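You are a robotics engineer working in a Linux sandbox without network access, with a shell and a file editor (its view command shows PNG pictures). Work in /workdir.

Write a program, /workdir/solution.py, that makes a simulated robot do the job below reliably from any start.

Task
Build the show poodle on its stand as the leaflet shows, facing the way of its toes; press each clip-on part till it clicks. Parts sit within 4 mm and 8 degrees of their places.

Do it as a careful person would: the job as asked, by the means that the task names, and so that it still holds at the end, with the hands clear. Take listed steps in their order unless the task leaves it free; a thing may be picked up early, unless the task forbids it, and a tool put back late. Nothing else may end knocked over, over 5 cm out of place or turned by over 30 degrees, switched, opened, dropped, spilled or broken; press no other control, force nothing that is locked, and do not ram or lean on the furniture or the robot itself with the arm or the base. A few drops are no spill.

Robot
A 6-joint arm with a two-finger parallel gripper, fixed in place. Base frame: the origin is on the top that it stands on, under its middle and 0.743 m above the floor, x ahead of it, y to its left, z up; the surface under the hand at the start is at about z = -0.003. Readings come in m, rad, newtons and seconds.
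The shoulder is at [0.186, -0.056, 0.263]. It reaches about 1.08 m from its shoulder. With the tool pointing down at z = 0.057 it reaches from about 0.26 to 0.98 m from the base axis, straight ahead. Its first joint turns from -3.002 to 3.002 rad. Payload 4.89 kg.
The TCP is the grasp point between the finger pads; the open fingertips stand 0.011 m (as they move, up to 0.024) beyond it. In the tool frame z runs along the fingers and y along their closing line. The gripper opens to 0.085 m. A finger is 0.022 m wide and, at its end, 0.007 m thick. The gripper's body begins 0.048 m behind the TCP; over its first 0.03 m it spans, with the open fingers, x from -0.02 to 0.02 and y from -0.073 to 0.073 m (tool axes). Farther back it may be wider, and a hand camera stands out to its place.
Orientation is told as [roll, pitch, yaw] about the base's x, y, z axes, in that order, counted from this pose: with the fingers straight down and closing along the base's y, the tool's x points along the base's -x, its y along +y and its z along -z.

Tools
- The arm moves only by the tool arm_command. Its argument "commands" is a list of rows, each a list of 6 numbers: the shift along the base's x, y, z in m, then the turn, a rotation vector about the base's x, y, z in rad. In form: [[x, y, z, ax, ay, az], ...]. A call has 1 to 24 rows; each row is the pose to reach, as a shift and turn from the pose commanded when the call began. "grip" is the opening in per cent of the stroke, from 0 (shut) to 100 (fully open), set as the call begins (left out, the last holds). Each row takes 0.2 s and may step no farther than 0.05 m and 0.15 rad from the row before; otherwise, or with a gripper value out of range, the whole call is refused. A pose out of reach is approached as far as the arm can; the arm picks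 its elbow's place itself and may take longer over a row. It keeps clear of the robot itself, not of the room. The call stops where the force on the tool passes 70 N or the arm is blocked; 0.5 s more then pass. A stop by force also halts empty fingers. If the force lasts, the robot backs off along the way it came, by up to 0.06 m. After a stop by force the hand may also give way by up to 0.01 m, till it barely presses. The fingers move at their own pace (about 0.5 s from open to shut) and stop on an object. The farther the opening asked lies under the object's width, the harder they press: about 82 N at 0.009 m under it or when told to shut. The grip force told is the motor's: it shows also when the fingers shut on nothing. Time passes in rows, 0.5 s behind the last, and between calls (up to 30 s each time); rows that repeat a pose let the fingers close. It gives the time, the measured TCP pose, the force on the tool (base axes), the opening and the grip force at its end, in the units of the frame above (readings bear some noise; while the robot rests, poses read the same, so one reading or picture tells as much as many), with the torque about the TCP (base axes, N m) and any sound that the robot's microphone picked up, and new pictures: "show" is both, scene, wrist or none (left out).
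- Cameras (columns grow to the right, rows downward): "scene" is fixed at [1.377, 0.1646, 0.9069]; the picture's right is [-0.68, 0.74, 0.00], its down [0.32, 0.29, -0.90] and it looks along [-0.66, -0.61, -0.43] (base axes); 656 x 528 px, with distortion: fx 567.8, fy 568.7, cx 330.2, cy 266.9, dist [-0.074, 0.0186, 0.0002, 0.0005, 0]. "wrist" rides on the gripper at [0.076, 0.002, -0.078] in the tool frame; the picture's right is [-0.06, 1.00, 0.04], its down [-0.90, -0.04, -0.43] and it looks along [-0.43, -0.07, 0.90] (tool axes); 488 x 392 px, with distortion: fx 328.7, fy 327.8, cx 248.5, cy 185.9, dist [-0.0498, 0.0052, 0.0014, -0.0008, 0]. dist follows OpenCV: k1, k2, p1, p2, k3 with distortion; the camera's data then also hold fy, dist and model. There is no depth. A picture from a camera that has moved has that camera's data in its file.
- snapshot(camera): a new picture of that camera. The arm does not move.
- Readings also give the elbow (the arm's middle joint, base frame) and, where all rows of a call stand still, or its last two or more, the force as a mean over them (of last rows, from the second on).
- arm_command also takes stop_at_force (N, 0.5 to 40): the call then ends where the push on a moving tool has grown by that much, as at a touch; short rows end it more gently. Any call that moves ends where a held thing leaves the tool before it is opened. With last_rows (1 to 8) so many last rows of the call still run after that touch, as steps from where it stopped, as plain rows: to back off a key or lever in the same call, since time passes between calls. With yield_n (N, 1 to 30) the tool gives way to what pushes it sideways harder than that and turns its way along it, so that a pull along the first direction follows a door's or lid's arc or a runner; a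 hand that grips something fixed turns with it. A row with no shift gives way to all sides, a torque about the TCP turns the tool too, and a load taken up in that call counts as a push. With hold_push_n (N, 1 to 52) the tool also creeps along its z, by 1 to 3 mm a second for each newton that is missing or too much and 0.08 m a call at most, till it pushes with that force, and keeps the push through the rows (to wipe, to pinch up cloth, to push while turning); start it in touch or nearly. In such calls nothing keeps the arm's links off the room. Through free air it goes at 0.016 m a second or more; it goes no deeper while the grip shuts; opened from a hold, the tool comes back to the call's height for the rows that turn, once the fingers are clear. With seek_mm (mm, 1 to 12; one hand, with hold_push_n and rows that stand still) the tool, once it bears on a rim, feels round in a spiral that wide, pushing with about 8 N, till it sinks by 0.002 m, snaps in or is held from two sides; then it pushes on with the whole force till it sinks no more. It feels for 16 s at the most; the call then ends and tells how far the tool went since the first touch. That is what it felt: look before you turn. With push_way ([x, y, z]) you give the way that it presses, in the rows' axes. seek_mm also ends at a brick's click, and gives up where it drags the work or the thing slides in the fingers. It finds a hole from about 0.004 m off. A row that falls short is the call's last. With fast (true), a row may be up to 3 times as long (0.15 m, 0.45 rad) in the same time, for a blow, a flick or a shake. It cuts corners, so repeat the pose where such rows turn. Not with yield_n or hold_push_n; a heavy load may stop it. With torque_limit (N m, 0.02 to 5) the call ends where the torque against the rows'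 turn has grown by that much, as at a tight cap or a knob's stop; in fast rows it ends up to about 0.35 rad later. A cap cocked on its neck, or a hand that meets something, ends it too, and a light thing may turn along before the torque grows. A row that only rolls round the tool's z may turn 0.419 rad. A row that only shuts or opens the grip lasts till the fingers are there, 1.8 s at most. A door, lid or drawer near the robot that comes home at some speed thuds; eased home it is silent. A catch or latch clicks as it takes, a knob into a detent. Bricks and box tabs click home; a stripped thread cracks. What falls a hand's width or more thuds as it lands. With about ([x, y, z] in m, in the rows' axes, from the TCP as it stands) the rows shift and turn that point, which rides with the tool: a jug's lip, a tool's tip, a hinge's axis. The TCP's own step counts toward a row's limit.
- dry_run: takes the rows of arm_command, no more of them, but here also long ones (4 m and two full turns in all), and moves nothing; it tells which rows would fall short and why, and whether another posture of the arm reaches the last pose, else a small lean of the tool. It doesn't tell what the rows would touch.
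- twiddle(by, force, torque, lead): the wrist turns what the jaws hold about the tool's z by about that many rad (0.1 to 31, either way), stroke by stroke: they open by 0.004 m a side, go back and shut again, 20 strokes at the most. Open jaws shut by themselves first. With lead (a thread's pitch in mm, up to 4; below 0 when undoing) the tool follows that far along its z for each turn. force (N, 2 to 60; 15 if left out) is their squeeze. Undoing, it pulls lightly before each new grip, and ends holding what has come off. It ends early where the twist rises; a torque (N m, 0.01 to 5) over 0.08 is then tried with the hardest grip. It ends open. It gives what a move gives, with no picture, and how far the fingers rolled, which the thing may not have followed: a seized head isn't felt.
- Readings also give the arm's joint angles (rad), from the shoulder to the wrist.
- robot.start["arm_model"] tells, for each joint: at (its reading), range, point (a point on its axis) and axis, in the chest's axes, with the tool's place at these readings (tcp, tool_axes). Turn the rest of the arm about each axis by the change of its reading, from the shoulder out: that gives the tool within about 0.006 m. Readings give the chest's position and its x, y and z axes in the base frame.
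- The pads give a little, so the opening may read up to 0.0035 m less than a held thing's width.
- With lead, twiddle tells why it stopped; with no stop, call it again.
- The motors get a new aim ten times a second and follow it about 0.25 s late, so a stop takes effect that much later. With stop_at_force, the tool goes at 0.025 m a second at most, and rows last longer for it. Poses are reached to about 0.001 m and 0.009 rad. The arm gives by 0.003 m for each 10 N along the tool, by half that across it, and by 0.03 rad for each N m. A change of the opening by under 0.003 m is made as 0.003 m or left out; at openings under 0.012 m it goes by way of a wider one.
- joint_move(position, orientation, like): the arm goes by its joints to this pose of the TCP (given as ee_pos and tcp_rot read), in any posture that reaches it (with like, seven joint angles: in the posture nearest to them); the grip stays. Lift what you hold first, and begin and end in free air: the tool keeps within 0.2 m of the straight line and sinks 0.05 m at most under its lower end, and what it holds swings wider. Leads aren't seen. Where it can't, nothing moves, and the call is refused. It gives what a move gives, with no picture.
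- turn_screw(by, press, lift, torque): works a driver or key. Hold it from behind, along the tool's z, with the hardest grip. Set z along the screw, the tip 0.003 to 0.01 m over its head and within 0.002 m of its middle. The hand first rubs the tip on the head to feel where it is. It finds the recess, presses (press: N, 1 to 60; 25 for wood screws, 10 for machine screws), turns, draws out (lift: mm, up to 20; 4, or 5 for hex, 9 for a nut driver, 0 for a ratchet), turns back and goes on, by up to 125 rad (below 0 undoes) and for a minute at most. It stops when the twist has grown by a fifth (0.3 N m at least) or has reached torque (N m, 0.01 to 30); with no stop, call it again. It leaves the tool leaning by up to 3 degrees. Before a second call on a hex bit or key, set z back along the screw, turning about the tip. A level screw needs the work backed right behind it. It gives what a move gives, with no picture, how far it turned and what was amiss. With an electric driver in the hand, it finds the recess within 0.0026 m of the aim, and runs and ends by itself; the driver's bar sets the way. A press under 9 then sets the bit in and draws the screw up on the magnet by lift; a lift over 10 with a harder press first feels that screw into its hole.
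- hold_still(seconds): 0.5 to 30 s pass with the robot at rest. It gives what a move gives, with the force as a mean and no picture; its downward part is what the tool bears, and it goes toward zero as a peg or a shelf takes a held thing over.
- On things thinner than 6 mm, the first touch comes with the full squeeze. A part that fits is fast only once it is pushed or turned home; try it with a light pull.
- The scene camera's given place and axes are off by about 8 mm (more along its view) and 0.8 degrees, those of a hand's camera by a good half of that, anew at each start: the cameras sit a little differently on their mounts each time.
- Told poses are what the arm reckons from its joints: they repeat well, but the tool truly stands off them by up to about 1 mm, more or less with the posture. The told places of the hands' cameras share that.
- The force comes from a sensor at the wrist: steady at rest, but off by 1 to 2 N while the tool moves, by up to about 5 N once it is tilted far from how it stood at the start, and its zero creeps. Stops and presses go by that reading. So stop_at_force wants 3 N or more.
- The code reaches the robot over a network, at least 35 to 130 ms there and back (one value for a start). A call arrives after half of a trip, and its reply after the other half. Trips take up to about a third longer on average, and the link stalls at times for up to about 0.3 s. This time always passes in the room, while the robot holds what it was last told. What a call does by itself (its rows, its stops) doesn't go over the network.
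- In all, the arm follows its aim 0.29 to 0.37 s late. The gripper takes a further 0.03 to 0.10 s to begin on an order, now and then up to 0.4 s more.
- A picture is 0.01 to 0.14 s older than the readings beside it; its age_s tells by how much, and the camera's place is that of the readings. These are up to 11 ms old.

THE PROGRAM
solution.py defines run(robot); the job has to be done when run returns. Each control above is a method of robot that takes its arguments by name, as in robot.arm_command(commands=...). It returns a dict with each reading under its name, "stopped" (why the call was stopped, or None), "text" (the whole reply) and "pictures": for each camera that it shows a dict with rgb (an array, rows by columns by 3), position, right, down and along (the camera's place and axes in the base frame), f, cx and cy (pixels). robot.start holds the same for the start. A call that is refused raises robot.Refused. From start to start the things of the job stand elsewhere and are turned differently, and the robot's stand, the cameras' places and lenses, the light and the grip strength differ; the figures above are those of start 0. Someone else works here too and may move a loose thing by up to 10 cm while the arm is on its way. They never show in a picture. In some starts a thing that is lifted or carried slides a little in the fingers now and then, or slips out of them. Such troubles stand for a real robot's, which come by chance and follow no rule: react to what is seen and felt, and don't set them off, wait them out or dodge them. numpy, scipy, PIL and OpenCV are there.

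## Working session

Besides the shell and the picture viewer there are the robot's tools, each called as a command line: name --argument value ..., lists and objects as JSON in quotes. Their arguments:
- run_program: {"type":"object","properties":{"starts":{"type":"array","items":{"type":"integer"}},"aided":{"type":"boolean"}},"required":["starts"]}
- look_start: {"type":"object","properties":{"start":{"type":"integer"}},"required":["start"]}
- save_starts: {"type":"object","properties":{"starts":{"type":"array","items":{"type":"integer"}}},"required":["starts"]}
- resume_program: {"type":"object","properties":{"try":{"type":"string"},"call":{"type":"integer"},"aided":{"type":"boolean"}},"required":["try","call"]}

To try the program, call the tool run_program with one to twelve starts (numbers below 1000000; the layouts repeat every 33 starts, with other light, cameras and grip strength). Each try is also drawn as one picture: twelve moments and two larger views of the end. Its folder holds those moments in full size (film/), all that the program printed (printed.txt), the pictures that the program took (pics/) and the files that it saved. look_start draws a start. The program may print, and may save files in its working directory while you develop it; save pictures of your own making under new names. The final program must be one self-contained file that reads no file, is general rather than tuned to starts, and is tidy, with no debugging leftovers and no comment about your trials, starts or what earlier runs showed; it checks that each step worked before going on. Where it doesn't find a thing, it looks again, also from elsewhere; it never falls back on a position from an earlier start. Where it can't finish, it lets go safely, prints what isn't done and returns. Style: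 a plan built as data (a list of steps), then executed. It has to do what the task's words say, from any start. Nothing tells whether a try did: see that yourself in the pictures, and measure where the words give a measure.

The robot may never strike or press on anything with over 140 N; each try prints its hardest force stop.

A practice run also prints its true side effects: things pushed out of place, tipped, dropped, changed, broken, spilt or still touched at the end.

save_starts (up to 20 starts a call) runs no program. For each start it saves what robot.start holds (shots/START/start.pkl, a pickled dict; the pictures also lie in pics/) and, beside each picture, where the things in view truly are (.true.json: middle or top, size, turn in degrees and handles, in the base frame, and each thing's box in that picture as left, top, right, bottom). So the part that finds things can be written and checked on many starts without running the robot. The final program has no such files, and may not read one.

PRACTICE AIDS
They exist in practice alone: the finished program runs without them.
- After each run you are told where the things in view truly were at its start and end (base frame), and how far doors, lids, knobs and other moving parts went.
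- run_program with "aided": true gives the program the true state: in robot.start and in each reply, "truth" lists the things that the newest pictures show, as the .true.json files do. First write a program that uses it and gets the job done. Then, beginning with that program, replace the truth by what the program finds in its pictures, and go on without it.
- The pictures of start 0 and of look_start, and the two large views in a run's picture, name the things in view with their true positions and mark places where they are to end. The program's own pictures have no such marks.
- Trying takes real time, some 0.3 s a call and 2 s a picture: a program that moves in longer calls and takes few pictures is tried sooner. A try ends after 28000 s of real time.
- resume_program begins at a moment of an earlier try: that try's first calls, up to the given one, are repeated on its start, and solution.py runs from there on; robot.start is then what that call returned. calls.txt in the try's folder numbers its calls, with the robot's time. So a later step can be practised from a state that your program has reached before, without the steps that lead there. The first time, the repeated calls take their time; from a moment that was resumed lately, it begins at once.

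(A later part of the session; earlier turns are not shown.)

```bash
cd /workdir && cat src/20_vision.py src/50_survey.py
```

```text
# ------------------------------------------------------------------------- pictures, outlines

class Camera:
    """What is learnt about a camera: how it truly sits against its told place, and its white."""

    def __init__(self):
        self.correction = Pose()
        self.white = np.ones(3)


class View:
    """An undistorted picture with its camera's place; `screens` are things that block the sight."""

    def __init__(self, picture, camera):
        self.camera, self.screens = camera, []
        axes = np.array([picture["right"], picture["down"], picture["along"]], float).T
        self.told = Pose(picture["position"], Rotation.from_matrix(axes).as_matrix())
        self.focal = np.array([picture["f"], picture.get("fy", picture["f"])], float)
        self.middle = np.array([picture["cx"], picture["cy"]], float)
        matrix = np.array([[self.focal[0], 0, self.middle[0]], [0, self.focal[1], self.middle[1]], [0, 0, 1]])
        raw = np.ascontiguousarray(picture["rgb"])
        self.size = np.array(raw.shape[1::-1])
        maps = cv2.initUndistortRectifyMap(matrix, np.array(picture.get("dist", np.zeros(5)), float), None, matrix,
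                                           raw.shape[1::-1], cv2.CV_32FC1)
        self.rgb = cv2.remap(raw.astype(np.float32), *maps, cv2.INTER_CUBIC, borderMode=cv2.BORDER_REPLICATE).clip(0)
        self.clear = np.ones(raw.shape[:2], np.uint8)
        self.develop()

    def develop(self):
        """Splits the picture into brightness, warmth and yellow-against-pink."""
        red, green, blue = np.moveaxis(self.rgb / self.camera.white, 2, 0)
        planes = np.dstack([(red + green + blue) / 3, red - (green + blue) / 2, green - 0.3 * red - 0.7 * blue])
        self.planes = cv2.GaussianBlur(planes.astype(np.float32), (0, 0), 0.6)
        self.warmth = self.planes[..., 1] / (self.planes[..., 0] + 10)
        self.warm = np.clip((self.warmth - 0.05) / 0.06, 0, 1)

    @property
    def pose(self):
        return self.told @ self.camera.correction

    def project(self, points):
        local = self.pose.inverse()(points)
        return local[..., :2] / np.maximum(local[..., 2:], 0.005) * self.focal + self.middle

    def rays(self, pixels):
        flat = (np.asarray(pixels, float) - self.middle) / self.focal
        return unit(np.concatenate([flat, np.ones_like(flat[..., :1])], -1) @ self.pose.R.T)

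    def on_level(self, pixels, height):
        rays, origin = self.rays(pixels), self.pose.p
        return origin + rays * (height - origin[2]) / np.minimum(rays[..., 2:], -1e-3)

    def uncovered(self, things, margin=0):
        """1 where none of the things covers the picture."""
        mask = np.ones(self.rgb.shape[:2], np.uint8)
        for thing in things:
            for patch in patches(thing, self):
                cv2.fillConvexPoly(mask, patch.corners.round().astype(np.int32), 0)
        return cv2.erode(mask, None, iterations=margin)

    def add_screen(self, thing):
        self.screens.append(thing)
        self.clear = self.clear & self.uncovered([thing])

    def sees(self, pixels):
        return self.holds(pixels) & (sample(self.clear, pixels) > 0)

    def holds(self, pixels, margin=4):
        return np.all((pixels >= margin) & (pixels < self.size - margin), -1)


def sample(image, pixels):
    """The image's values at these places, which may have any array shape."""
    flat = np.asarray(pixels, np.float32).reshape(-1, 2)
    rows = len(flat) // 1024 + 1
    padded = np.zeros((rows * 1024, 2), np.float32)
    padded[:len(flat)] = flat.clip(-1e4, 1e4)
    values = cv2.remap(image, padded.reshape(rows, 1024, 2), None, cv2.INTER_LINEAR, borderMode=cv2.BORDER_REPLICATE)
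    return values.reshape(rows * 1024, -1)[:len(flat)].reshape(np.shape(pixels)[:-1] + image.shape[2:])


class Patch:
    """The convex patch that one piece of a thing covers in a view."""

    def __init__(self, thing, piece, view):
        self.thing, self.piece = thing, piece
        self.eye = thing.local(view.pose.p)
        pixels = view.project(thing.world(piece.points))
        order = cv2.convexHull(pixels.astype(np.float32), returnPoints=False).ravel()
        self.corners, self.points = pixels[order], piece.points[order]
        self.sides = np.roll(self.corners, -1, 0) - self.corners
        self.normals = unit(self.sides[:, ::-1] * [1, -1])
        self.low, self.high = self.corners.min(0), self.corners.max(0)

    def distance(self, pixels):
        return (pixels @ self.normals.T - (self.normals * self.corners).sum(1)).max(-1)

    def border(self, spacing):
        """Evenly spaced points of the border, in the thing's frame, and their outward normals."""
        ends = np.cumsum(length(self.sides))
        count = int(np.clip(ends[-1] / spacing, 6, 240))
        along = (np.arange(count) + 0.5) * ends[-1] / count
        side = np.searchsorted(ends, along)
        rest = ((ends[side] - along) / np.maximum(length(self.sides)[side], 1e-9))[:, None]
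        return rest * self.points[side] + (1 - rest) * np.roll(self.points, -1, 0)[side], self.normals[side]

    def stands_before(self, points):
        planes = self.piece.planes
        front = planes[planes[:, :3] @ self.eye + planes[:, 3] > 0]
        return (self.thing.local(points) @ front[:, :3].T + front[:, 3]).max(-1, initial=-1) < -0.3 * MM


def patches(thing, view):
    return [Patch(thing, piece, view) for piece in thing.pieces if piece.facing is None]


def outline(thing, view, others=(), spacing=2.5):
    """The thing's edges that this view can show: points in its frame, normals and colours."""
    eye = thing.local(view.pose.p)
    own = patches(thing, view)
    mouths = [Patch(thing, piece, view) for piece in thing.pieces
              if piece.facing is not None and piece.facing @ unit(eye - piece.centre) > 0.4]
    shown = [patch for patch in own + mouths if patch.piece.colour != "steel"]
    borders = [patch.border(spacing) for patch in shown]
    points, normals = (np.vstack(column) for column in zip(*borders))
    source = np.repeat(np.arange(len(shown)), [len(border[0]) for border in borders])
    colours = np.array([patch.piece.colour for patch in shown])[source]
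    world = thing.world(points)
    pixels = view.project(world)
    beside = pixels + normals
    keep = view.holds(pixels) & ((world - view.pose.p) @ view.pose.R[:, 2] > 0.03)
    near = [other for other in others if other is not thing and other.overlaps(thing, view.pose.p)]
    for patch in own + [patch for other in near + view.screens for patch in patches(other, view)]:
        margin = 0.0 if patch.thing is thing else 2.0
        tested = keep & np.all((beside > patch.low - margin) & (beside < patch.high + margin), 1)
        if patch in shown:
            tested &= source != shown.index(patch)
        tested[tested] = patch.distance(beside[tested]) < margin
        if tested.any():
            keep[tested] = (colours[tested] != patch.piece.colour) & ~patch.stands_before(world[tested])
    return points[keep], normals[keep], colours[keep]


Edges = namedtuple("Edges", "points normals pixels weights offsets")


def find_edges(thing, view, reach, others=()):
    """Looks for the picture's edge within `reach` pixels across each point of the outline."""
    points, normals, colours = outline(thing, view, others)
    pixels = view.project(thing.world(points))
    steps = np.arange(-np.ceil(reach) - 2, np.ceil(reach) + 2.1, 0.5)
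    across = pixels[:, None] + steps[:, None] * normals[:, None]
    along = normals[:, None, ::-1] * [1, -1]
    profile = sum(sample(view.planes, across + k * along) for k in (-1, 0, 1)) / 3
    level = ndimage.gaussian_filter1d(profile[..., 0], 4, axis=1, mode="nearest") + 25
    fall = -2 * ndimage.gaussian_filter1d(profile, 1.4, axis=1, order=1, mode="nearest")
    light, warm, yellow = np.moveaxis(fall, 2, 0)
    coloured = np.sqrt(np.maximum(warm, -0.4 * warm) ** 2 + (0.6 * yellow) ** 2 + (0.14 * light) ** 2)
    kind = colours[:, None]
    strength = np.select([kind == "bore", kind == "plate"], [-0.2 * light - 0.2 * warm, -0.2 * light], coloured).clip(0)
    peak = np.zeros(strength.shape, bool)
    peak[:, 1:-1] = (strength[:, 1:-1] > strength[:, :-2]) & (strength[:, 1:-1] >= strength[:, 2:])
    contrast = strength / level
    merit = peak * (np.abs(steps) <= reach) * contrast / (contrast + 0.06) * np.exp(-0.7 * (steps / reach) ** 2)
    rows, best = np.arange(len(points)), merit.argmax(1).clip(1, len(steps) - 2)
    before, at, after = (strength[rows, best + k] for k in (-1, 0, 1))
    offsets = steps[best] + (0.25 * (before - after) / np.minimum(before - 2 * at + after, -1e-6)).clip(-0.5, 0.5)
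    weights = np.clip((contrast[rows, best] - 0.008) / 0.022, 0, 1) * (merit[rows, best] > 0)
    return Edges(points, normals, pixels + offsets[:, None] * normals, weights, offsets)


def agreement(thing, views, others=()):
    """The share of the thing's outline that lies on edges of the pictures."""
    found = [find_edges(thing, view, 2.5, others) for view in views]
    hits = sum((edges.weights * np.exp(-(edges.offsets / 1.6) ** 4)).sum() for edges in found)
    return hits / max(sum(len(edges.weights) for edges in found), 12)


def adjust(things, views, stiffness, others=(), reaches=(6, 4, 2.5, 2), calibrate=False):
    """Moves the things till their outlines lie on the pictures' edges.

    `stiffness` holds rows that tie each thing's shift and turn to where it was (1 / spread).
    With `calibrate` the things' common size and the camera's mounting are fitted as well.
    """
    camera = views[0].camera
    count = 6 * len(things)
    origins = [(thing.centre, thing.pose.R) for thing in things]
    for reach in reaches:
        found = [(k, view, find_edges(thing, view, reach, [*things, *others]))
                 for k, thing in enumerate(things) for view in views if thing.shows_in(view)]
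        for _ in range(3):
            normal, pull = np.zeros((count + 7, count + 7)), np.zeros(count + 7)
            for k, view, edges in found:
                columns = np.r_[6 * k:6 * k + 6, count:count + 7]
                slopes, errors = edge_errors(things[k], view, edges)
                weights = edges.weights / (1 + (errors / (0.3 * reach)) ** 2)
                normal[np.ix_(columns, columns)] += slopes.T @ (weights[:, None] * slopes)
                pull[columns] -= slopes.T @ (weights * errors)
            for k, (thing, (centre, R)) in enumerate(zip(things, origins)):
                own = slice(6 * k, 6 * k + 6)
                normal[own, own] += stiffness.T @ stiffness
                pull[own] -= stiffness.T @ stiffness @ np.r_[thing.centre - centre, rotvec_of(thing.pose.R @ R.T)]
            shared = np.r_[10, [200] * 3, [100] * 3] ** 2.0
            normal[count:, count:] += np.diag(shared)
            pull[count:] -= shared * np.r_[things[0].scale - 1, camera.correction.p, rotvec_of(camera.correction.R)]
            size = count + 7 if calibrate else count
            step = np.linalg.solve(normal[:size, :size], pull[:size])
            for k, thing in enumerate(things):
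                thing.nudge(step[6 * k:6 * k + 3], step[6 * k + 3:6 * k + 6], step[count] if calibrate else 0)
            if calibrate:
                camera.correction = camera.correction @ Pose(step[-6:-3], turn(step[-3:]))


def edge_errors(thing, view, edges):
    """Pixel errors across the edges, and their slopes by the thing's pose, size and the mounting."""
    pose, world = view.pose, thing.world(edges.points)
    local = pose.inverse()(world)
    scaled = edges.normals * view.focal / local[:, 2:]
    in_camera = np.c_[scaled, -(scaled * local[:, :2]).sum(1) / local[:, 2]]
    slope, arm = in_camera @ pose.R.T, world - thing.centre
    slopes = np.c_[slope, np.cross(arm, slope), (slope * arm).sum(1) / thing.scale, -in_camera, -np.cross(local, in_camera)]
    return slopes, ((view.project(world) - edges.pixels) * edges.normals).sum(1)


def ties(shift, tilt, axes=np.eye(3)):
    """Stiffness rows for these spreads of shift (m) and turn (rad) along the columns of `axes`."""
    spreads = np.r_[np.broadcast_to(shift, 3), np.broadcast_to(tilt, 3)]
    return np.kron(np.eye(2), axes.T) / spreads[:, None]


LOOSE = ties(0.01, 0.3)
LEVEL = ties(0.01, (1e-5, 1e-5, 0.3))


# ------------------------------------------------------------------------------------ looking

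class Lookout:
    """Keeps the room's account of things true, by looking with the hand camera."""

    HEIGHT = 0.36  # the TCP stays above this till the things on the bench are known

    def __init__(self, arm, room):
        self.arm, self.room = arm, room

    def from_above(self, target, offset):
        """A picture of the target from high up, as near to this offset from it as the arm gets."""
        for share in np.linspace(0, 0.8, 9):
            place = target + offset - self.arm.linkage.base * [1, 1, 0]
            sight = (share * (place - 0.55 * unit(place)) - offset) * [1, 1, 0] - (self.HEIGHT + 0.08) * EZ
            tool = self.arm.eye_pose(target, length(sight), bearing(sight), angle_between(sight, -EZ))
            if self.arm.travel(tool.shifted(EZ * max(self.HEIGHT - tool.p[2], 0)), STROKE):
                return [self.arm.picture()]
        return []

    def overview(self):
        """Finds the mats; gives their middles and pictures of the bench from high up."""
        arm, scene = self.arm, Camera()
        views = [View(arm.robot.start["pictures"]["scene"], scene)]
        arm.follow(arm.linkage.sweep(arm.joints, arm.raised(arm.pose, self.HEIGHT + 0.04)), grip=100)
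        ahead = bearing(arm.pose.p)
        for swivel in (0, 0.6, -0.6, 1.2, -1.2, 0):
            middles = spot_mats(views)
            if middles:
                views = self.tour(middles)
                middles = spot_mats(views)
                if middles:
                    return middles, views
            else:
                views += self.from_above(0.7 * heading(ahead + swivel), -0.3 * heading(ahead + swivel))
                views.append(View(arm.robot.snapshot(camera="scene")["pictures"]["scene"], scene))
        raise Trouble("the mats with the parts were not found")

    def tour(self, middles):
        near, far = middles
        middle, along = (near + far) / 2, unit(far - near)
        front = np.cross(EZ, along) * np.sign(np.cross(EZ, along) @ middle)
        leaflet = middle - 0.22 * front
        stations = [(near, -0.2, 0.05), (near, -0.02, 0.22), (near, 0, -0.08), (near, 0.2, 0.03),
                    (leaflet - 0.06 * along, -0.06, 0.28), (leaflet, 0, 0.34), (leaflet + 0.06 * along, 0.06, 0.28),
                    (far, -0.2, 0.22), (far, -0.22, -0.02), (far, 0.03, -0.05), (far, 0.14, -0.28)]
        return [view for target, a, b in stations for view in self.from_above(target, a * along + b * front)]

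    def survey(self, wanted):
        """Finds leaflet, stand, mats and the wanted parts, and calibrates the hand camera on them."""
        room = self.room
        middles, views = self.overview()
        balance_white(views, middles)
        room.leaflet = find_leaflet(views, room.bench)
        close = self.find_stand(views, (middles[0] + middles[1]) / 2)
        stand = room.built[0]
        room.bench, room.scale = stand.pose.p[2], stand.scale
        room.leaflet = find_leaflet(views, room.bench)
        for view in views + close:
            view.add_screen(room.leaflet)
        room.mats = [Mat(views, middle, room.bench) for middle in middles]
        self.find_parts(wanted, views + close, [Chart(mat.pose.p, 0.33, 2 * MM) for mat in room.mats])
        sure = [thing for thing in room.loose if likeness(thing, best_views(views, thing.centre), room.things) > 0.85]
        adjust([stand] + sure, views + close, ties(0.01, (1e-3, 1e-3, 0.1)), room.loose, (2.5, 2), calibrate=True)
        room.bench, room.scale = stand.pose.p[2], stand.scale
        room.mats = [Mat(views, middle, room.bench) for middle in middles]
        self.note_pegs(views + close)

    def find_stand(self, views, middle):
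        """Measures the stand from near by, and which way its toes point; gives the new pictures."""
        for _, stand in candidates(STAND, 1.0, views, Chart(middle, 0.3, 2 * MM), self.room.bench)[:4]:
            stand.pose = Pose(stand.pose.p, turn(EZ * bearing(stand.pose.R[:, 0])))
            self.room.built = [stand]
            close = self.arm.look(stand.centre, 0.29, 5, (0.15, 0.45, 0.7), subject=stand)
            adjust([stand], close, LEVEL, reaches=(16, 12, 8, 5, 3), calibrate=True)
            stand = max(stand, stand.at(stand.pose @ Pose(R=turn(np.pi * EZ))), key=lambda guess: agreement(guess, close))
            adjust([stand], close + views, LEVEL, reaches=(4, 2.5, 2), calibrate=True)
            if agreement(stand, close) > 0.7:
                self.room.built = [stand]
                return close
            self.arm.camera.correction = Pose()
        raise Trouble("the stand was not found")

    def find_parts(self, wanted, views, charts):
        """Adds to the loose parts those of the wanted kinds that the views show on the charts."""
        room, wanted = self.room, list(wanted)
        guesses = [guess for chart in charts for kind in set(wanted)
                   for guess in candidates(kind, room.scale, views, chart, room.floor(chart.points(0.0)), room.things,
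                                           4 + 2 * wanted.count(kind))]
        for score, thing in sorted(guesses, key=lambda guess: -guess[0]):
            if score > 0.7 and thing.kind in wanted and not any(clash(thing, other) for other in room.things):
                wanted.remove(thing.kind)
                room.loose.append(thing)

    def note_pegs(self, views):
        self.room.pegs = np.vstack([self.room.pegs] + [mat.pegs(views, self.room.things) for mat in self.room.mats])

    def search(self, kind, near=None):
        """Looks for a missing part, first round where it was last, then all over the bench."""
        room = self.room
        first, second = (mat.pose.p for mat in room.mats)
        aside = 0.35 * np.cross(EZ, second - first)
        places = [first + share * (second - first) + side * aside for side in (0, 1, -1) for share in (0, 0.5, 1, -0.4, 1.4)]
        if near is not None:
            near = np.r_[near[:2], room.bench]
            places = [near] + sorted(places, key=lambda place: length(place - near))
        for place in places:
            before = len(room.loose)
            views = self.arm.look(place, 0.33, 3, (0.2, 0.45, 0.7))
            if len(views) > 1:
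                self.find_parts([kind], views, [Chart(place, 0.28, 2 * MM)])
            if len(room.loose) > before:
                return room.loose[-1]
        return None

    def measure(self, thing):
        """Measures a loose part from near by; gives the pictures, or None if it is no longer there."""
        room = self.room
        room.loose.remove(thing)
        others = room.things
        room.loose.append(thing)
        views = []
        for count in (2, 1):
            views += self.arm.look(thing.centre, 0.14 + thing.kind.radius, count, known=views, subject=thing)
            chart = Chart(thing.centre, thing.kind.radius + 0.04, 1.5 * MM)
            kept = Thing(thing.kind, thing.pose, room.scale)
            adjust([kept], views, ties(4 * MM, 0.1), others, (8, 5, 3, 2))
            guesses = [(likeness(kept, views, others), kept)]
            guesses += candidates(thing.kind, room.scale, views, chart, room.floor(chart.points(0.0)), others, 2)
            guesses = sorted(((score + 0.02 * (guess.axis[2] > 0.9), guess) for score, guess in guesses
                              if not any(clash(guess, other) for other in others)), key=lambda guess: -guess[0])
            if not guesses:
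                continue
            score, best = guesses[0]
            rivals = [other for other, guess in guesses if guess.axis @ best.axis < 0.8 and not thing.kind.reversible]
            if score > max([0.8] + [other + 0.06 for other in rivals]):
                break
        if not guesses or guesses[0][0] < 0.6:
            room.loose.remove(thing)
            return None
        thing.pose, thing.scale = guesses[0][1].pose, room.scale
        if thing.kind.reversible and thing.axis[2] < 0:
            thing.nudge(np.zeros(3), np.pi * thing.pose.R[:, 0])
        self.note_pegs(views)
        return views

    def measure_load(self, view):
        """Finds how the held part sits in the fingers."""
        arm = self.arm
        thing, tool = arm.held, arm.pose
        adjust([thing], [view], ties(np.array([3, 0.3, 3]) * MM, (0.01, 0.05, 0.01), tool.R), reaches=(12, 8, 5, 3, 2))
        arm.load = thing.at(tool.inverse() @ thing.pose)

    def measure_model(self, views, others=()):
        """Follows small shifts of the stand; False if it is not where it was."""
        model = self.room.model()
        adjust([model], views, ties((3 * MM, 3 * MM, 0.01 * MM), (1e-5, 1e-5, 0.05)), others, (8, 5, 3, 2))
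        if agreement(model, views, others) < 0.5:
            return False
        self.room.move_model(model.pose)
        return True
```

```bash
cd /workdir && cat src/40_kin.py src/42_hand.py src/44_room.py src/46_arm.py; cat dev/hooks.py dev/debug.py dev/load.py
```

```text
# ----------------------------------------------------------------------------------- the arm

class Linkage:
    """The arm's geometry, in the posture with the elbow up and the wrist outward."""

    UPPER, FORE, SIDE, WRIST, TOOL = 0.425, 0.392, 0.134, 0.100, 0.242

    def __init__(self, start):
        model = start["arm_model"]
        self.base = np.add(start["chest position"], model["point"][0])
        self.limits = np.delete(np.array(model["range"], float), 2, 0) + [0.06, -0.06]
        self.limits[2, 0] = 0.25
        self.limits[4, 0] = 0.3
        self.limits[4, 1] = np.pi - 0.3

    def joints(self, pose):
        """The joint angles that give this tool pose, or None."""
        x, _, z = pose.R.T
        centre = pose.p - self.TOOL * z - self.base
        if length(centre[:2]) < self.SIDE + 0.02:
            return None
        pan = bearing(centre) - np.arcsin(self.SIDE / length(centre[:2]))
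        out, side = heading(pan), heading(pan + np.pi / 2)
        pitch = np.arctan2(z @ out, z[2]) % (2 * np.pi) - np.pi / 2
        link = np.sin(pitch) * out + np.cos(pitch) * EZ
        far, high = (centre - self.WRIST * link) @ out, centre[2] - self.WRIST * link[2]
        cosine = (far ** 2 + high ** 2 - self.UPPER ** 2 - self.FORE ** 2) / (2 * self.UPPER * self.FORE)
        if abs(cosine) >= 1:
            return None
        elbow = np.arccos(cosine)
        lift = np.arctan2(far, high) - np.arctan2(self.FORE * np.sin(elbow), self.UPPER + self.FORE * cosine)
        angles = np.array([pan, lift, elbow, lift + elbow + np.pi / 2 - pitch, np.arccos(np.clip(z @ side, -1, 1)),
                           np.arctan2(pose.R[:, 1] @ link, -x @ link)])
        return angles if np.all((angles > self.limits[:, 0]) & (angles < self.limits[:, 1])) else None

    def chain(self, angles):
        """The tool pose at these angles, and the links as (end, end, radius)."""
        pan, lift, elbow, bend, cant, roll = angles
        out, side = heading(pan), heading(pan + np.pi / 2)
        upper, fore, link, drop = (np.sin(a) * out + np.cos(a) * EZ for a in
                                   (lift, lift + elbow, lift + elbow + np.pi / 2 - bend, lift + elbow + np.pi - bend))
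        knee = self.base + self.UPPER * upper
        wrist = knee + self.FORE * fore
        centre = wrist + self.SIDE * side + self.WRIST * link
        z = np.sin(cant) * drop + np.cos(cant) * side
        x = -np.cos(roll) * link - np.sin(roll) * np.cross(z, link)
        links = [(self.base + 0.138 * side, knee + 0.138 * side, 0.062), (knee + 0.138 * side, knee, 0.062),
                 (knee, wrist, 0.048), (wrist - 0.02 * side, wrist + self.SIDE * side, 0.048),
                 (centre - 0.125 * link, centre, 0.048), (centre - 0.025 * z, centre + 0.11 * z, 0.048)]
        return Pose(centre + self.TOOL * z, np.c_[x, np.cross(z, x), z]), links

    def sweep(self, first, last):
        """Tool poses from one set of joint angles to another."""
        count = int(np.ceil(max(np.abs((last - first) * [22, 20, 14, 8, 8, 7.5]).max(), 1)))
        return [self.chain(first + (last - first) * (k + 1) / count)[0] for k in range(count)]


def rows_through(start, poses, step, spin=0.14):
    """Poses from `start` through `poses`, at most `step` and `spin` apart."""
    path = []
    for pose in poses:
        count = int(np.ceil(max(length(pose.p - start.p) / step, length(rotvec_of(pose.R @ start.R.T)) / spin, 1)))
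        path += [start.towards(pose, (k + 1) / count) for k in range(count)]
        start = pose
    return path


def as_commands(start, poses):
    """Rows for these poses; their turns count on past half a circle."""
    rows, before = [], np.zeros(3)
    for pose in poses:
        short = rotvec_of(pose.R @ start.R.T)
        before = min(short, short - 2 * np.pi * unit(short), key=lambda rotvec: length(rotvec - before))
        rows.append(np.r_[pose.p - start.p, before].tolist())
    return rows


STROKE = 0.085


def tip_reach(gap):
    """How far the fingertips stand beyond the TCP at this opening."""
    return np.sqrt(0.0567 ** 2 - (gap / 2 - 0.0055) ** 2) - 0.032


def hand_boxes(gap):
    """The hand as boxes (low and high corner, tool frame), to be mirrored in y; the pad comes first."""
    y, tip = gap / 2 / MM, tip_reach(gap) / MM
    return MM * np.array([
        [(-11, y, tip - 14), (11, y + 8, tip)],
        [(-11, y, tip - 38), (11, y + 14, tip - 14)],
        [(-19, y - 2, tip - 55), (19, y + 29, tip - 36)],
        [(-20, -70, -95), (20, 70, tip - 55)],
        [(-52, -40, -145), (40, 40, -82)],
        [(30, -28, -135), (100, 28, -76)]])


def fingers(tool, gap):
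    """The fingers as a thing that blocks the hand camera's sight."""
    boxes = hand_boxes(gap)[:3] / MM + [[-1], [1]]
    return Thing(Kind("fingers", [block(*(box * [1, side, 1]).T, "steel") for box in boxes for side in (1, -1)]), tool)


class Room:
    """What is known of the bench and the things on it."""

    def __init__(self):
        self.bench, self.scale = 0.0, 1.0
        self.mats, self.leaflet = [], None
        self.built, self.loose = [], []
        self.pegs = np.zeros((0, 3))

    @property
    def things(self):
        return self.built + self.loose

    def floor(self, points):
        on_mat = np.zeros(np.shape(points)[:-1], bool)
        for mat in self.mats:
            on_mat |= mat.beyond(points) < Mat.RIM_WIDTH
        return self.bench + Mat.FELT * on_mat

    def obstacles(self, without=None):
        solid = [thing.cloud for thing in self.things + [self.leaflet] if thing not in (None, without)]
        return Obstacles(np.vstack([self.pegs] + [mat.rim for mat in self.mats] + solid), self.floor)

    def model(self):
        """The stand with all that is built on it, as one thing."""
        stand = self.built[0]
        pieces = [Piece(stand.local(thing.world(piece.points)) / MM, piece.colour)
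                  for thing in self.built for piece in thing.pieces if piece.facing is None]
        return Thing(Kind("model", pieces), stand.pose, stand.scale)

    def move_model(self, pose):
        change = pose @ self.built[0].pose.inverse()
        for thing in self.built:
            thing.pose = change @ thing.pose

    def free_spots(self, radius, near, base):
        """Clear, level places within easy reach for setting a part down, the best first."""
        corners = np.vstack([mat.pose(np.c_[mat.half * [(1, 1), (1, -1), (-1, 1), (-1, -1)], np.zeros(4)]) for mat in self.mats])
        chart = Chart(corners.mean(0), 0.45, 0.01)
        points = chart.points(self.floor(chart.points(0.0)))
        hull = ConvexHull(corners[:, :2]).equations
        space = cKDTree(self.obstacles().points[:, :2]).query(chart.xy)[0]
        reach = length(chart.xy - base[:2])
        score = (np.minimum(space, radius + 0.05) + 1.5 * (points[..., 2] - self.bench) - 0.04 * length(points - near)
                 - 0.3 * np.maximum(np.abs(reach - 0.58) - 0.17, 0))
        score[((chart.xy @ hull[:, :2].T + hull[:, 2]).max(-1) > -0.025) | (space < radius + 0.008)] = -1
        return [points[cell] for cell in chart.peaks(score, 0.03, -0.5, 8)]


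class Obstacles:
    """Measures how far the arm and what it carries stay from a cloud of points and the floor."""

    MARGINS = MM * np.array([1, 1.5, 3, 5, 8, 8])
    CORNERS = np.array(list(itertools.product((0, 1), repeat=3)))

    def __init__(self, points, floor):
        self.points, self.floor = np.vstack([points, (0, 0, -9)]), floor
        self.tree = cKDTree(self.points)

    @classmethod
    def to_points(cls, tool, gap, points):
        local = tool.inverse()(points)
        local[:, 1] = np.abs(local[:, 1])
        boxes = hand_boxes(gap)
        return min(np.maximum(low - local, local - high).max(1).min(initial=1) - margin
                   for (low, high), margin in zip(boxes, cls.MARGINS))

    @classmethod
    def above(cls, tool, gap, floor):
        """The hand's spare height over a floor, for the pads and for the rest."""
        corners = hand_boxes(gap)[:, cls.CORNERS, np.arange(3)]
        corners = tool(np.concatenate([corners, corners * [1, -1, 1]], 1))
        spare = (corners[..., 2] - floor(corners)).min(1) - cls.MARGINS
        return spare[0], spare[1:].min()

    def to_hand(self, tool, gap):
        return self.to_points(tool, gap, self.points[length(self.points - tool((0.02, 0, -0.06))) < 0.14])

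    def to_links(self, links):
        ends = np.array([link[:2] for link in links])
        points = np.linspace(ends[:, 0], ends[:, 1], 10)
        spare = np.minimum(self.tree.query(points, distance_upper_bound=0.12)[0], points[..., 2] - self.floor(points))
        return (spare - [link[2] + 0.012 for link in links]).min()

    def to_load(self, thing):
        points = thing.world(thing.kind.cloud[::3])
        return min(self.tree.query(points, distance_upper_bound=0.04)[0].min(), (points[:, 2] - self.floor(points)).min())


class Dropped(Trouble):
    """The held part has left the fingers."""


class Arm:
    """Moves the robot clear of what the room holds. `load` is the held thing, in the tool frame."""

    def __init__(self, robot, room):
        self.robot, self.room = robot, room
        self.reading = robot.start
        self.linkage, self.camera = Linkage(robot.start), Camera()
        self.load = None
        self.mount = self.pose.inverse() @ self.picture().told

    @property
    def pose(self):
        return Pose(self.reading["ee_pos"], Rotation.from_euler("xyz", self.reading["tcp_rot"]).as_matrix() @ TOOL_DOWN)

    @property
    def gap(self):
        return min(self.reading["finger_gap"], STROKE)

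    @property
    def force(self):
        return np.array(self.reading["contact_force"])

    @property
    def joints(self):
        solved = self.linkage.joints(self.pose)
        return np.delete(self.reading["joint angles"], 2) if solved is None else solved

    @property
    def held(self):
        return self.load.at(self.pose @ self.load.pose)

    def picture(self):
        view = View(self.robot.snapshot(camera="wrist")["pictures"]["wrist"], self.camera)
        view.add_screen(fingers(self.pose, self.gap))
        if self.room.leaflet:
            view.add_screen(self.room.leaflet)
        return view

    def command(self, rows, **options):
        self.reading = self.robot.arm_command(commands=rows, **options)
        if self.load and self.reading["grasp_force"] < 3:
            raise Dropped(f"the {self.load.kind.name} slipped out of the fingers")
        return not self.reading["stopped"]

    def rest(self, rows=2, **options):
        return self.command([[0.0] * 6] * rows, **options)

    def grip(self, gap):
        self.rest(3, grip=float(np.clip(100 * gap / STROKE, 0, 100)))

    def follow(self, poses, step=0.048, **options):
        """Goes straight from pose to pose; tells whether it got there without a stop."""
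        start = self.pose
        path = rows_through(start, poses, step) + poses[-1:]
        for first in range(0, len(path), 21):
            part = path[first:first + 21]
            if not self.command(as_commands(start, part), **options) or length(part[-1].p - self.pose.p) > 0.02:
                return False
            start = part[-1]
        return True

    def settle(self, goal):
        """Takes out what is left between the tool and its goal."""
        for _ in range(3):
            if length(goal.p - self.pose.p) < 0.25 * MM and length(rotvec_of(goal.R @ self.pose.R.T)) < 0.004:
                break
            self.follow([goal], 0.01)

    def allows(self, poses):
        """Whether the robot can go through these poses without meeting itself."""
        chosen = [poses[k] for k in np.unique(np.linspace(0, len(poses) - 1, 24).round().astype(int))]
        try:
            return "would fall short" not in self.robot.dry_run(commands=as_commands(self.pose, chosen))
        except self.robot.Refused:
            return False

    def clearance(self, tool, gap, obstacles):
        """The least spare room round hand and arm at this pose; the pads may come near the floor."""
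        joints = self.linkage.joints(tool)
        if joints is None:
            return -1.0
        pads, rest = obstacles.above(tool, gap, obstacles.floor)
        return min(8 * pads, rest, obstacles.to_hand(tool, gap), obstacles.to_links(self.linkage.chain(joints)[1]))

    def raised(self, pose, height):
        """Joint angles for the pose lifted to this height, drawn to mid-reach as far as need be."""
        lifted = pose.shifted(EZ * max(height - pose.p[2], 0))
        outward = (lifted.p - self.linkage.TOOL * pose.R[:, 2] - self.linkage.base) * [1, 1, 0]
        for share in np.linspace(0, 1, 11):
            joints = self.linkage.joints(lifted.shifted(share * (0.5 * unit(outward) - outward)))
            if joints is not None:
                return joints
        return None

    def route(self, goal, gap):
        """A free way to the goal, as low as the things on the bench allow, or None."""
        start, obstacles, gap = self.pose, self.room.obstacles(), max(gap, self.gap)

        def spare(pose):
            room = self.clearance(pose, gap, obstacles)
            return min(room, obstacles.to_load(self.load.at(pose @ self.load.pose))) if self.load else room

        ends = [(pose, spare(pose)) for pose in (start, goal)]

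        def free(pose):
            return spare(pose) > min([0.02] + [room - 0.002 + 0.12 * length(pose.p - end.p) for end, room in ends])

        low = max(start.p[2], goal.p[2])
        for height, detour in [(height, False) for height in np.arange(low, max(low + 0.01, 0.5), 0.04)] + [(0.42, True)]:
            stops = [self.joints, self.raised(start, height), self.raised(goal, height), self.linkage.joints(goal)]
            if stops[-1] is None:
                return None
            if detour:
                stops[2:2] = [np.r_[stop[0], 0.1, 1.45, 1.55, np.pi / 2, stop[5]] for stop in (stops[0], stops[-1])]
            stops = [stop for stop in stops if stop is not None]
            path = [pose for pair in itertools.pairwise(stops) for pose in self.linkage.sweep(*pair)]
            if all(free(pose) for pose in rows_through(start, path, 0.025)) and self.allows(path):
                return path
        return None

    def travel(self, goal, gap=None):
        """Goes to the goal through free air, opening to `gap` on the way; False if there is no way."""
        path = self.route(goal, gap or 0)
        if path is None:
            return False
        if not self.follow(path, **({} if gap is None else {"grip": float(100 * gap / STROKE)})):
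            raise Trouble(f"the arm was stopped on its way ({self.reading['stopped']})")
        return True

    def effort(self, goal):
        """The largest turn of a joint on the way to the goal; infinite if it is out of reach."""
        joints = self.linkage.joints(goal)
        return np.inf if joints is None else np.abs(joints - self.joints).max()

    def eye_pose(self, target, distance, azimuth, slant):
        """The tool pose that aims the camera at the target, towards `azimuth` and `slant` off plumb."""
        along = np.sin(slant) * heading(azimuth) - np.cos(slant) * EZ
        right = heading(azimuth + np.pi / 2)
        return Pose(target - distance * along, np.c_[right, np.cross(along, right), along]) @ self.mount.inverse()

    def look(self, target, distance, count, slants=(0.35, 0.6, 0.85), known=(), subject=None):
        """Pictures of the target from directions well apart from each other and from `known` views."""
        obstacles, blockers = self.room.obstacles(), self.room.obstacles(subject).tree
        options = []
        for azimuth, slant, extra in itertools.product(np.arange(16) * np.pi / 8, slants, (0, 0.05, 0.12, 0.2)):
            tool = self.eye_pose(target, distance + extra, azimuth, slant)
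            if self.clearance(tool, STROKE, obstacles) > 0.018:
                way = unit(tool(self.mount.p) - target)
                sight = blockers.query(target + np.arange(0.035, distance + extra, 0.01)[:, None] * way)[0].min()
                options.append((tool, way, -4 * extra - 50 * max(0.018 - sight, 0)))
        views = []
        while options and len(views) < count:
            ways = [view.pose.p - target for view in (*known, *views)]
            options.sort(key=lambda option: option[2] - 0.08 * self.effort(option[0])
                         + min([1.2] + [angle_between(option[1], way) for way in ways]))
            if self.travel(options.pop()[0], STROKE):
                views.append(self.picture())
        return views


def _survey(self, c, r, w):
    a = self.arm; st = self.room.built[0]
    L('SURVEY scale %.4f bench %.1f' % (self.room.scale, self.room.bench * 1e3), 'corr', a.camera.correction.p * 1e3, np.degrees(rotvec_of(a.camera.correction.R)).round(2).tolist(), len(self.room.loose), 'parts', len(self.room.pegs) // 8, 'pegs')
    for t in self.room.things: L('   s', t.kind.name, t.centre * 1e3, 'tilt %.0f' % tilt(t), terr(t)); note('survey', t)
wrap(Lookout, 'survey', None, _survey)
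def _measure(self, c, r, t):
    L(' measure', t.kind.name, t.centre * 1e3, 'moved', (t.centre - c) * 1e3, 'tilt %.0f' % tilt(t), terr(t), 'like %.2f views %d' % (likeness(t, r, self.room.things), len(r)) if r else 'GONE'); note('measure', t)
wrap(Lookout, 'measure', lambda self, t: t.centre, _measure)
def _load(self, c, r, v, *a, **k):
    t = self.arm.load
    L(' load d', (t.centre - c.centre) * 1e3, 'base d', (t.pose.p - c.pose.p) * 1e3, 'rot', np.degrees(rotvec_of(t.pose.R @ c.pose.R.T)), 'slant %.1f' % np.degrees(angle_between(t.axis, -EZ)), 'agree %.2f' % agreement(self.arm.held, [v]), terr(self.arm.held)); note('load', self.arm.held)
wrap(Lookout, 'measure_load', lambda self, v, *a, **k: self.arm.load.at(self.arm.load.pose), _load)
def _model(self, c, r, v, o=()):
    t = self.room.built[0]
    L(' model d', (t.pose.p - c.p) * 1e3, 'yaw %.2f' % np.degrees(rotvec_of(t.pose.R @ c.R.T))[2], 'agree %.2f' % agreement(self.room.model(), v, o), r, terr(t)); note('model', t)
wrap(Lookout, 'measure_model', lambda self, *a: self.room.built[0].pose, _model)
_g = grasps
def grasps(t, arm, *a):
    t0 = time.process_time(); r = _g(t, arm, *a)
    L(' grasps', len(r), ['w%.1f o%.1f m%.1f tilt%.0f slant%.0f' % (g.width * 1e3, g.opening * 1e3, g.merit, np.degrees(angle_between(g.tool.R[:, 2], -EZ)), np.degrees(angle_between(g.tool.R[:, 2], -t.axis))) for g in r[:1]], 'cpu %.1f' % (time.process_time() - t0)); return r
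for _n in ('set_down', 'fit', 'let_go', 'recover', 'thread', 'press', 'confirm'): wrap(Builder, _n, lambda self, *a, _n=_n, **k: L(' ' + _n))
wrap(Lookout, 'search', lambda self, *a: L(' SEARCH', a[0].name, a[1:]))
wrap(Builder, 'tool_for', None, lambda self, c, r, s: L(' home', r.p * 1e3))
_ti = Trouble.__init__
def _tr(self, *a): Exception.__init__(self, *a); L(' TROUBLE', *a)
Trouble.__init__ = _tr
def epilogue(b):
    st = b.room.built[0]
    if b.arm.load: return
    V = b.arm.look(st.world([0, 0, .15]), .3, 4, (.9, 1.2))
    for t in b.room.built:
        u = t.at(t.pose); adjust([u], V, ties(.005, .05), [o for o in b.room.things if o is not t], (6, 4, 2.5, 2)); note('final', u)
        L('   f', t.kind.name, st.local(u.pose.p) * 1e3, 'd', (u.centre - t.centre) * 1e3, 'tilt %.1f' % tilt(u), 'agree %.2f' % agreement(u, V, [o for o in b.room.things if o is not t]), terr(t))


# ======== development wrapper (not part of the final program) ========
import pickle, time, sys, traceback, os
np.set_printoptions(precision=1, suppress=True, linewidth=200)
cv2.setNumThreads(1)
class Spy:
    def __init__(s, robot, start=None, n=0):
        s.r, s.start, s.Refused, s.n, s.truth, s.pics, s.t = robot, start or robot.start, robot.Refused, n, robot.start.get('truth') or [], [], 0
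        s.f = open('trace.txt', 'w')
    def log(s, *a): print(*a, file=s.f, flush=True)
    def __getattr__(s, name):
        def call(**k):
            r = getattr(s.r, name)(**k); s.n += 1
            if r.get('truth'): s.truth = r['truth']
            if name == 'snapshot':
                a = getattr(B[0], 'arm', None) if B else None
                s.pics.append(dict(n=s.n, cam=k['camera'], pic=r['pictures'][k['camera']], truth=r.get('truth'), reading={x: y for x, y in (a.reading if a else s.start).items() if x != 'pictures'}, who=[f.name for f in traceback.extract_stack()[-7:-1]]))
                s.log(f'  #{s.n} pic', s.pics[-1]['who'][-2])
            elif name == 'dry_run':
                if 'would fall short' in r: s.log(f'  #{s.n} dry', r['text'][:130])
            else:
                s.t = r['t']
                extra = {x: y for x, y in r.items() if x not in ('text', 't', 'ee_pos', 'tcp_rot', 'contact_force', 'torque', 'finger_gap', 'grasp_force', 'joint angles', 'elbow', 'chest position', 'chest axes', 'truth', 'pictures') and not x.startswith('joints allow') and y is not None}
                s.log(f'  #{s.n} t{r["t"]:.0f}', len(k.get('commands', [])), np.array(k['commands'][-1][:3]) * 1e3 if 'commands' in k else name, {x: round(y, 1) if isinstance(y, float) else y for x, y in k.items() if x != 'commands'} or '', '->', np.array(r['ee_pos']) * 1e3, 'F', r['contact_force'], 'gap %.1f/%.0f' % (r['finger_gap'] * 1e3, r['grasp_force']), extra or '')
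            return r
        return call
B = []; FITS = []
def dump(t): return (t.kind.name, t.pose.p, t.pose.R, t.scale)
def terr(t):
    c = [u for u in B[0].arm.robot.truth if t.kind.name in u['name']]
    if not c: return ''
    u = min(c, key=lambda u: length(t.centre - u['centre']))
    return f'err {(t.centre - u["centre"]) * 1e3} truetilt {u["tilt"]}'
def tilt(t): return np.degrees(angle_between(t.axis, EZ))
def note(tag, t):
    a = B[0].arm; FITS.append((a.robot.n, tag, dump(t), [dump(o) for o in a.room.things if o is not t], a.camera.correction.p, a.camera.correction.R))
def wrap(cls, name, before=None, after=None):
    if not hasattr(cls, name): return
    f = getattr(cls, name)
    def g(self, *a, **k):
        c = before(self, *a, **k) if before else None
        r = f(self, *a, **k)
        if after: after(self, c, r, *a, **k)
        return r
    setattr(cls, name, g)
def L(*a): B[0].arm.robot.log(*a)
exec(HOOKS)
def save_state(b, k):
    r = b.room
    pickle.dump(dict(n=b.arm.robot.n, start={x: y for x, y in b.arm.robot.start.items()}, bench=r.bench, scale=r.scale, pegs=r.pegs, mats=[(m.pose.p, m.pose.R, m.half) for m in r.mats], leaf=(r.leaflet.kind.points, r.leaflet.pose.p, r.leaflet.pose.R),
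                     built=[dump(t) for t in r.built], loose=[dump(t) for t in r.loose], cam=(b.arm.camera.correction.p, b.arm.camera.correction.R, b.arm.camera.white), mount=(b.arm.mount.p, b.arm.mount.R), reading={x: y for x, y in b.arm.reading.items() if x != 'pictures'}), open(f'state{k}.pkl', 'wb'))
KINDS = {k.name: k for k in list(globals().values()) if isinstance(k, Kind)}
def undump(d): return Thing(KINDS[d[0]], Pose(d[1], d[2]), d[3])
def load_state(b, s):
    r = b.room; r.bench, r.scale, r.pegs = s['bench'], s['scale'], s['pegs']
    for p, R, h in s['mats']:
        m = Mat.__new__(Mat); m.pose, m.half = Pose(p, R), h; r.mats.append(m)
    r.leaflet = Thing(Kind('leaflet', [Piece(s['leaf'][0] / MM, 'steel')]), Pose(*s['leaf'][1:]))
    r.built, r.loose = [undump(d) for d in s['built']], [undump(d) for d in s['loose']]
    b.arm.camera.correction, b.arm.camera.white = Pose(*s['cam'][:2]), s['cam'][2]
real_run = run
def run(robot):
    s = pickle.load(open(f'/workdir/runs/{RESUME[0]}/state{RESUME[1]}.pkl', 'rb')) if RESUME else None
    spy = Spy(robot, {**s['start'], **{x: y for x, y in s['reading'].items()}} if s else None, s['n'] if s else 0)
    wrap(Builder, '__init__', lambda self, r: B.append(self))
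    first = RESUME[1] if RESUME else 0
    if s: Lookout.survey = lambda self, w: load_state(B[0], s)
    all_steps = list(PLAN); PLAN[:] = PLAN[first:LAST]
    def pre(self, step):
        k = all_steps.index(step); save_state(self, k); L(f'STEP {k} {step.kind.name} call {spy.n} t {spy.t:.0f} cpu {time.process_time():.0f}')
    wrap(Builder, 'carry_out', pre)
    try:
        real_run(spy)
    except Exception:
        L(traceback.format_exc()); print(traceback.format_exc()[-500:])
    finally:
        try: save_state(B[0], 'end'); epilogue(B[0])
        except Exception: L(traceback.format_exc())
        L(f'END call {spy.n} t {spy.t:.0f} cpu {time.process_time():.0f}')
        pickle.dump((spy.pics, FITS), open('log.pkl', 'wb'))
import sys,pickle,json,glob,time,os;sys.path.insert(0,'/workdir/dev')
for f in sorted(glob.glob('/workdir/src/*.py')): exec(compile(open(f).read(),f,'exec'))
exec(open('/workdir/dev/draw.py').read())
np.set_printoptions(precision=2,suppress=True,linewidth=170)
```

```bash
cd /workdir && grep -n "STEP\|SURVEY\|END" runs/008_start0/trace.txt; awk '/SURVEY/,/STEP 1 /' runs/008_start0/trace.txt | cut -c1-220
```

```text
38:SURVEY scale 0.9328 bench -2.9 corr [-1.1 -0.4 -1.1] [-0.05, 0.5, -0.2] 6 parts 37 pegs
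46:STEP 0 ankle cuff call 53 t 81 cpu 15
87:STEP 1 ankle cuff call 86 t 137 cpu 19
131:STEP 2 ankle cuff call 122 t 196 cpu 21
172:STEP 3 ankle cuff call 155 t 244 cpu 25
216:STEP 4 hind leg call 192 t 305 cpu 29
297:STEP 5 hind leg call 262 t 410 cpu 35
428:END call 377 t 580 cpu 44
SURVEY scale 0.9328 bench -2.9 corr [-1.1 -0.4 -1.1] [-0.05, 0.5, -0.2] 6 parts 37 pegs
   s stand [ 264.8 -501.6   36.8] tilt 0 err [-0.2 -0.6  1.8] truetilt 0
   s ankle cuff [ 254.3 -680.2   18.5] tilt 0 err [ 0.3 -0.2  0.5] truetilt 0
   s ankle cuff [ 185.4 -820.1   18.3] tilt 1 err [ 0.4 -0.1  0.3] truetilt 0
   s hind leg [ 158.8 -793.6   17.8] tilt 81 err [-0.2 -0.6 -0.2] truetilt 82
   s ankle cuff [ 190.5 -930.9   10.5] tilt 2 err [ 0.5 -0.9  0.5] truetilt 0
   s hind leg [  50.2 -857.1   10.6] tilt 82 err [ 0.2 -1.1  0.6] truetilt 82
   s ankle cuff [ 285.8 -845.8   19.2] tilt 89 err [-0.2 -0.8  1.2] truetilt 0
STEP 0 ankle cuff call 53 t 81 cpu 15
  #55 t94 10 [ -82.8 -110.8 -122.4] {'grip': 100.0} -> [ 249.4 -683.5   83.7] F [-0.4, -0.2, 0.1] gap 85.3/0 
  #56 pic look
  #58 t98 18 [21.2 11.8 -2.2] {'grip': 100.0} -> [ 271.2 -672.    81.7] F [0.0, 0.3, -1.1] gap 85.3/0 
  #59 pic look
 measure ankle cuff [ 254.1 -680.2   17.9] moved [-0.3 -0.  -0.6] tilt 0 err [ 0.1 -0.2 -0.1] truetilt 0 like 1.00 views 2
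 grasps 311 ['w31.4 o47.4 m7.9 tilt0 slant0'] cpu 2.4
  #61 t104 7 [-17.4  -8.4 -17.1] {'grip': 55.7} -> [ 253.2 -680.3   64.7] F [-0.1, -0.5, 0.5] gap 47.3/0 
  #62 pic pick
  #63 t107 10 [  0.9   0.  -32. ] {'stop_at_force': 6} -> [ 254.1 -679.9   32.7] F [-0.1, 0.1, 0.1] gap 47.3/0 
  #64 t108 2 [ 0.  -0.4 -0. ]  -> [ 254.7 -680.6   32.6] F [-0.5, 0.4, 0.0] gap 47.3/0 
  #65 t109 2 [-0.6  0.3  0.1]  -> [ 253.8 -680.    32.9] F [-0.1, -0.2, 0.2] gap 47.3/0 
  #66 t110 2 [ 0.3 -0.3 -0.2]  -> [ 253.8 -680.1   32.8] F [0.0, 0.5, 0.1] gap 47.3/0 
  #67 t112 3 [0. 0. 0.] {'grip': 24.0} -> [ 254.7 -680.6   33. ] F [-0.3, 0.9, 1.1] gap 26.0/37 {'mean force': [-0.32, 0.71, 0.92]}
  #68 t113 4 [ 0.  0. 16.]  -> [ 254.7 -680.6   48.2] F [-0.6, 0.3, -0.2] gap 26.0/37 
  #69 t115 3 [-0.  0. 30.]  -> [ 254.3 -680.4   78.5] F [0.1, 0.6, -0.7] gap 26.0/38 
  #70 pic pick
 load d [-1.   0.3  1.4] base d [-0.9  0.3  1.4] rot [0.1 0.4 0. ] slant 0.1 agree 0.82 err [ 0.2 -1.3 -1. ] truetilt 0
 fit
  #72 t119 16 [  3.5 233.1  39.6]  -> [ 257.3 -447.3  118.3] F [-0.3, -0.1, -0.1] gap 26.0/37 
  #73 pic fit
 load d [-0.1 -0.   1.1] base d [0.  0.  1.1] rot [-0.   0.7  0. ] slant 0.7 agree 0.83 err [-0.7 -1.2 -2.3] truetilt 1
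 model d [0.2 0.3 0. ] yaw -0.06 agree 0.83 True err [-0.  -0.3  1.8] truetilt 0
 home [ 258.4 -446.9   57.9]
  #74 t120 3 [  1.1   0.4 -10.2]  -> [ 258.6 -447.3  108.3] F [-0.3, -0.1, 0.0] gap 26.0/37 
  #75 t122 2 [-0.2  0.4 -0.2]  -> [ 257.9 -446.7  108.1] F [-0.2, 0.0, -0.5] gap 26.0/37 
  #76 t123 2 [ 0.5 -0.2  0. ]  -> [ 259.1 -446.7  108. ] F [0.0, -0.2, 0.4] gap 26.0/38 
  #77 pic fit
 load d [ 0.  -0.  -0.2] base d [ 0.1 -0.  -0.2] rot [-0.   0.2  0. ] slant 0.9 agree 0.83 err [-1.  -0.7 -2.3] truetilt 1
 model d [-0.2 -0.   0. ] yaw 0.03 agree 0.82 True err [-0.2 -0.3  1.8] truetilt 0
 home [ 258.3 -446.9   57.7]
  #78 t124 2 [-0.8 -0.2 -1.1]  -> [ 258.8 -447.4  107. ] F [-0.6, 0.5, -0.3] gap 26.0/37 
  #79 t125 2 [-0.5  0.5 -0.1]  -> [ 257.7 -446.6  107. ] F [-0.5, 0.7, -0.2] gap 26.0/37 
  #80 t126 2 [ 0.6 -0.3 -0.1]  -> [ 258.  -446.6  107. ] F [-0.1, 0.3, -0.2] gap 26.0/37 
  #81 t130 12 [  0.3  -0.3 -10.1] {'stop_at_force': 4} -> [ 257.8 -447.3   97.5] F [-2.0, 1.2, 2.9] gap 26.0/37 
  #82 t132 14 [  0.5   0.4 -36.8] {'stop_at_force': 8} -> [ 257.6 -447.5   82.7] F [-2.9, -2.3, -2.0] gap 26.0/37 {'stopped': "stopped in row 7: the force on the tool changed by as much as was asked; the commanded pose n
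  #83 t133 21 [  0.5   0.4 -21. ] {'stop_at_force': 4} -> [ 257.6 -447.6   82.7] F [-0.7, -0.1, -0.2] gap 26.0/37 {'stopped': "stopped in row 3: the force on the tool changed by as much as was asked; the commanded pose n
  #84 t134 1 [0. 0. 0.]  -> [ 257.7 -447.5   82.7] F [-2.9, -2.2, -0.6] gap 26.0/38 {'mean force': [-2.43, -1.3, -0.54]}
 let_go
  #85 t135 3 [0. 0. 0.] {'grip': 44.7} -> [ 258.7 -447.    82.6] F [-0.7, 0.4, -0.7] gap 38.0/0 {'mean force': [-0.85, 0.02, -0.38]}
  #86 t137 6 [ 0.7  0.4 50. ]  -> [ 259.1 -446.6  132.8] F [-0.3, 0.2, -0.4] gap 38.0/0 
STEP 1 ankle cuff call 86 t 137 cpu 19
```

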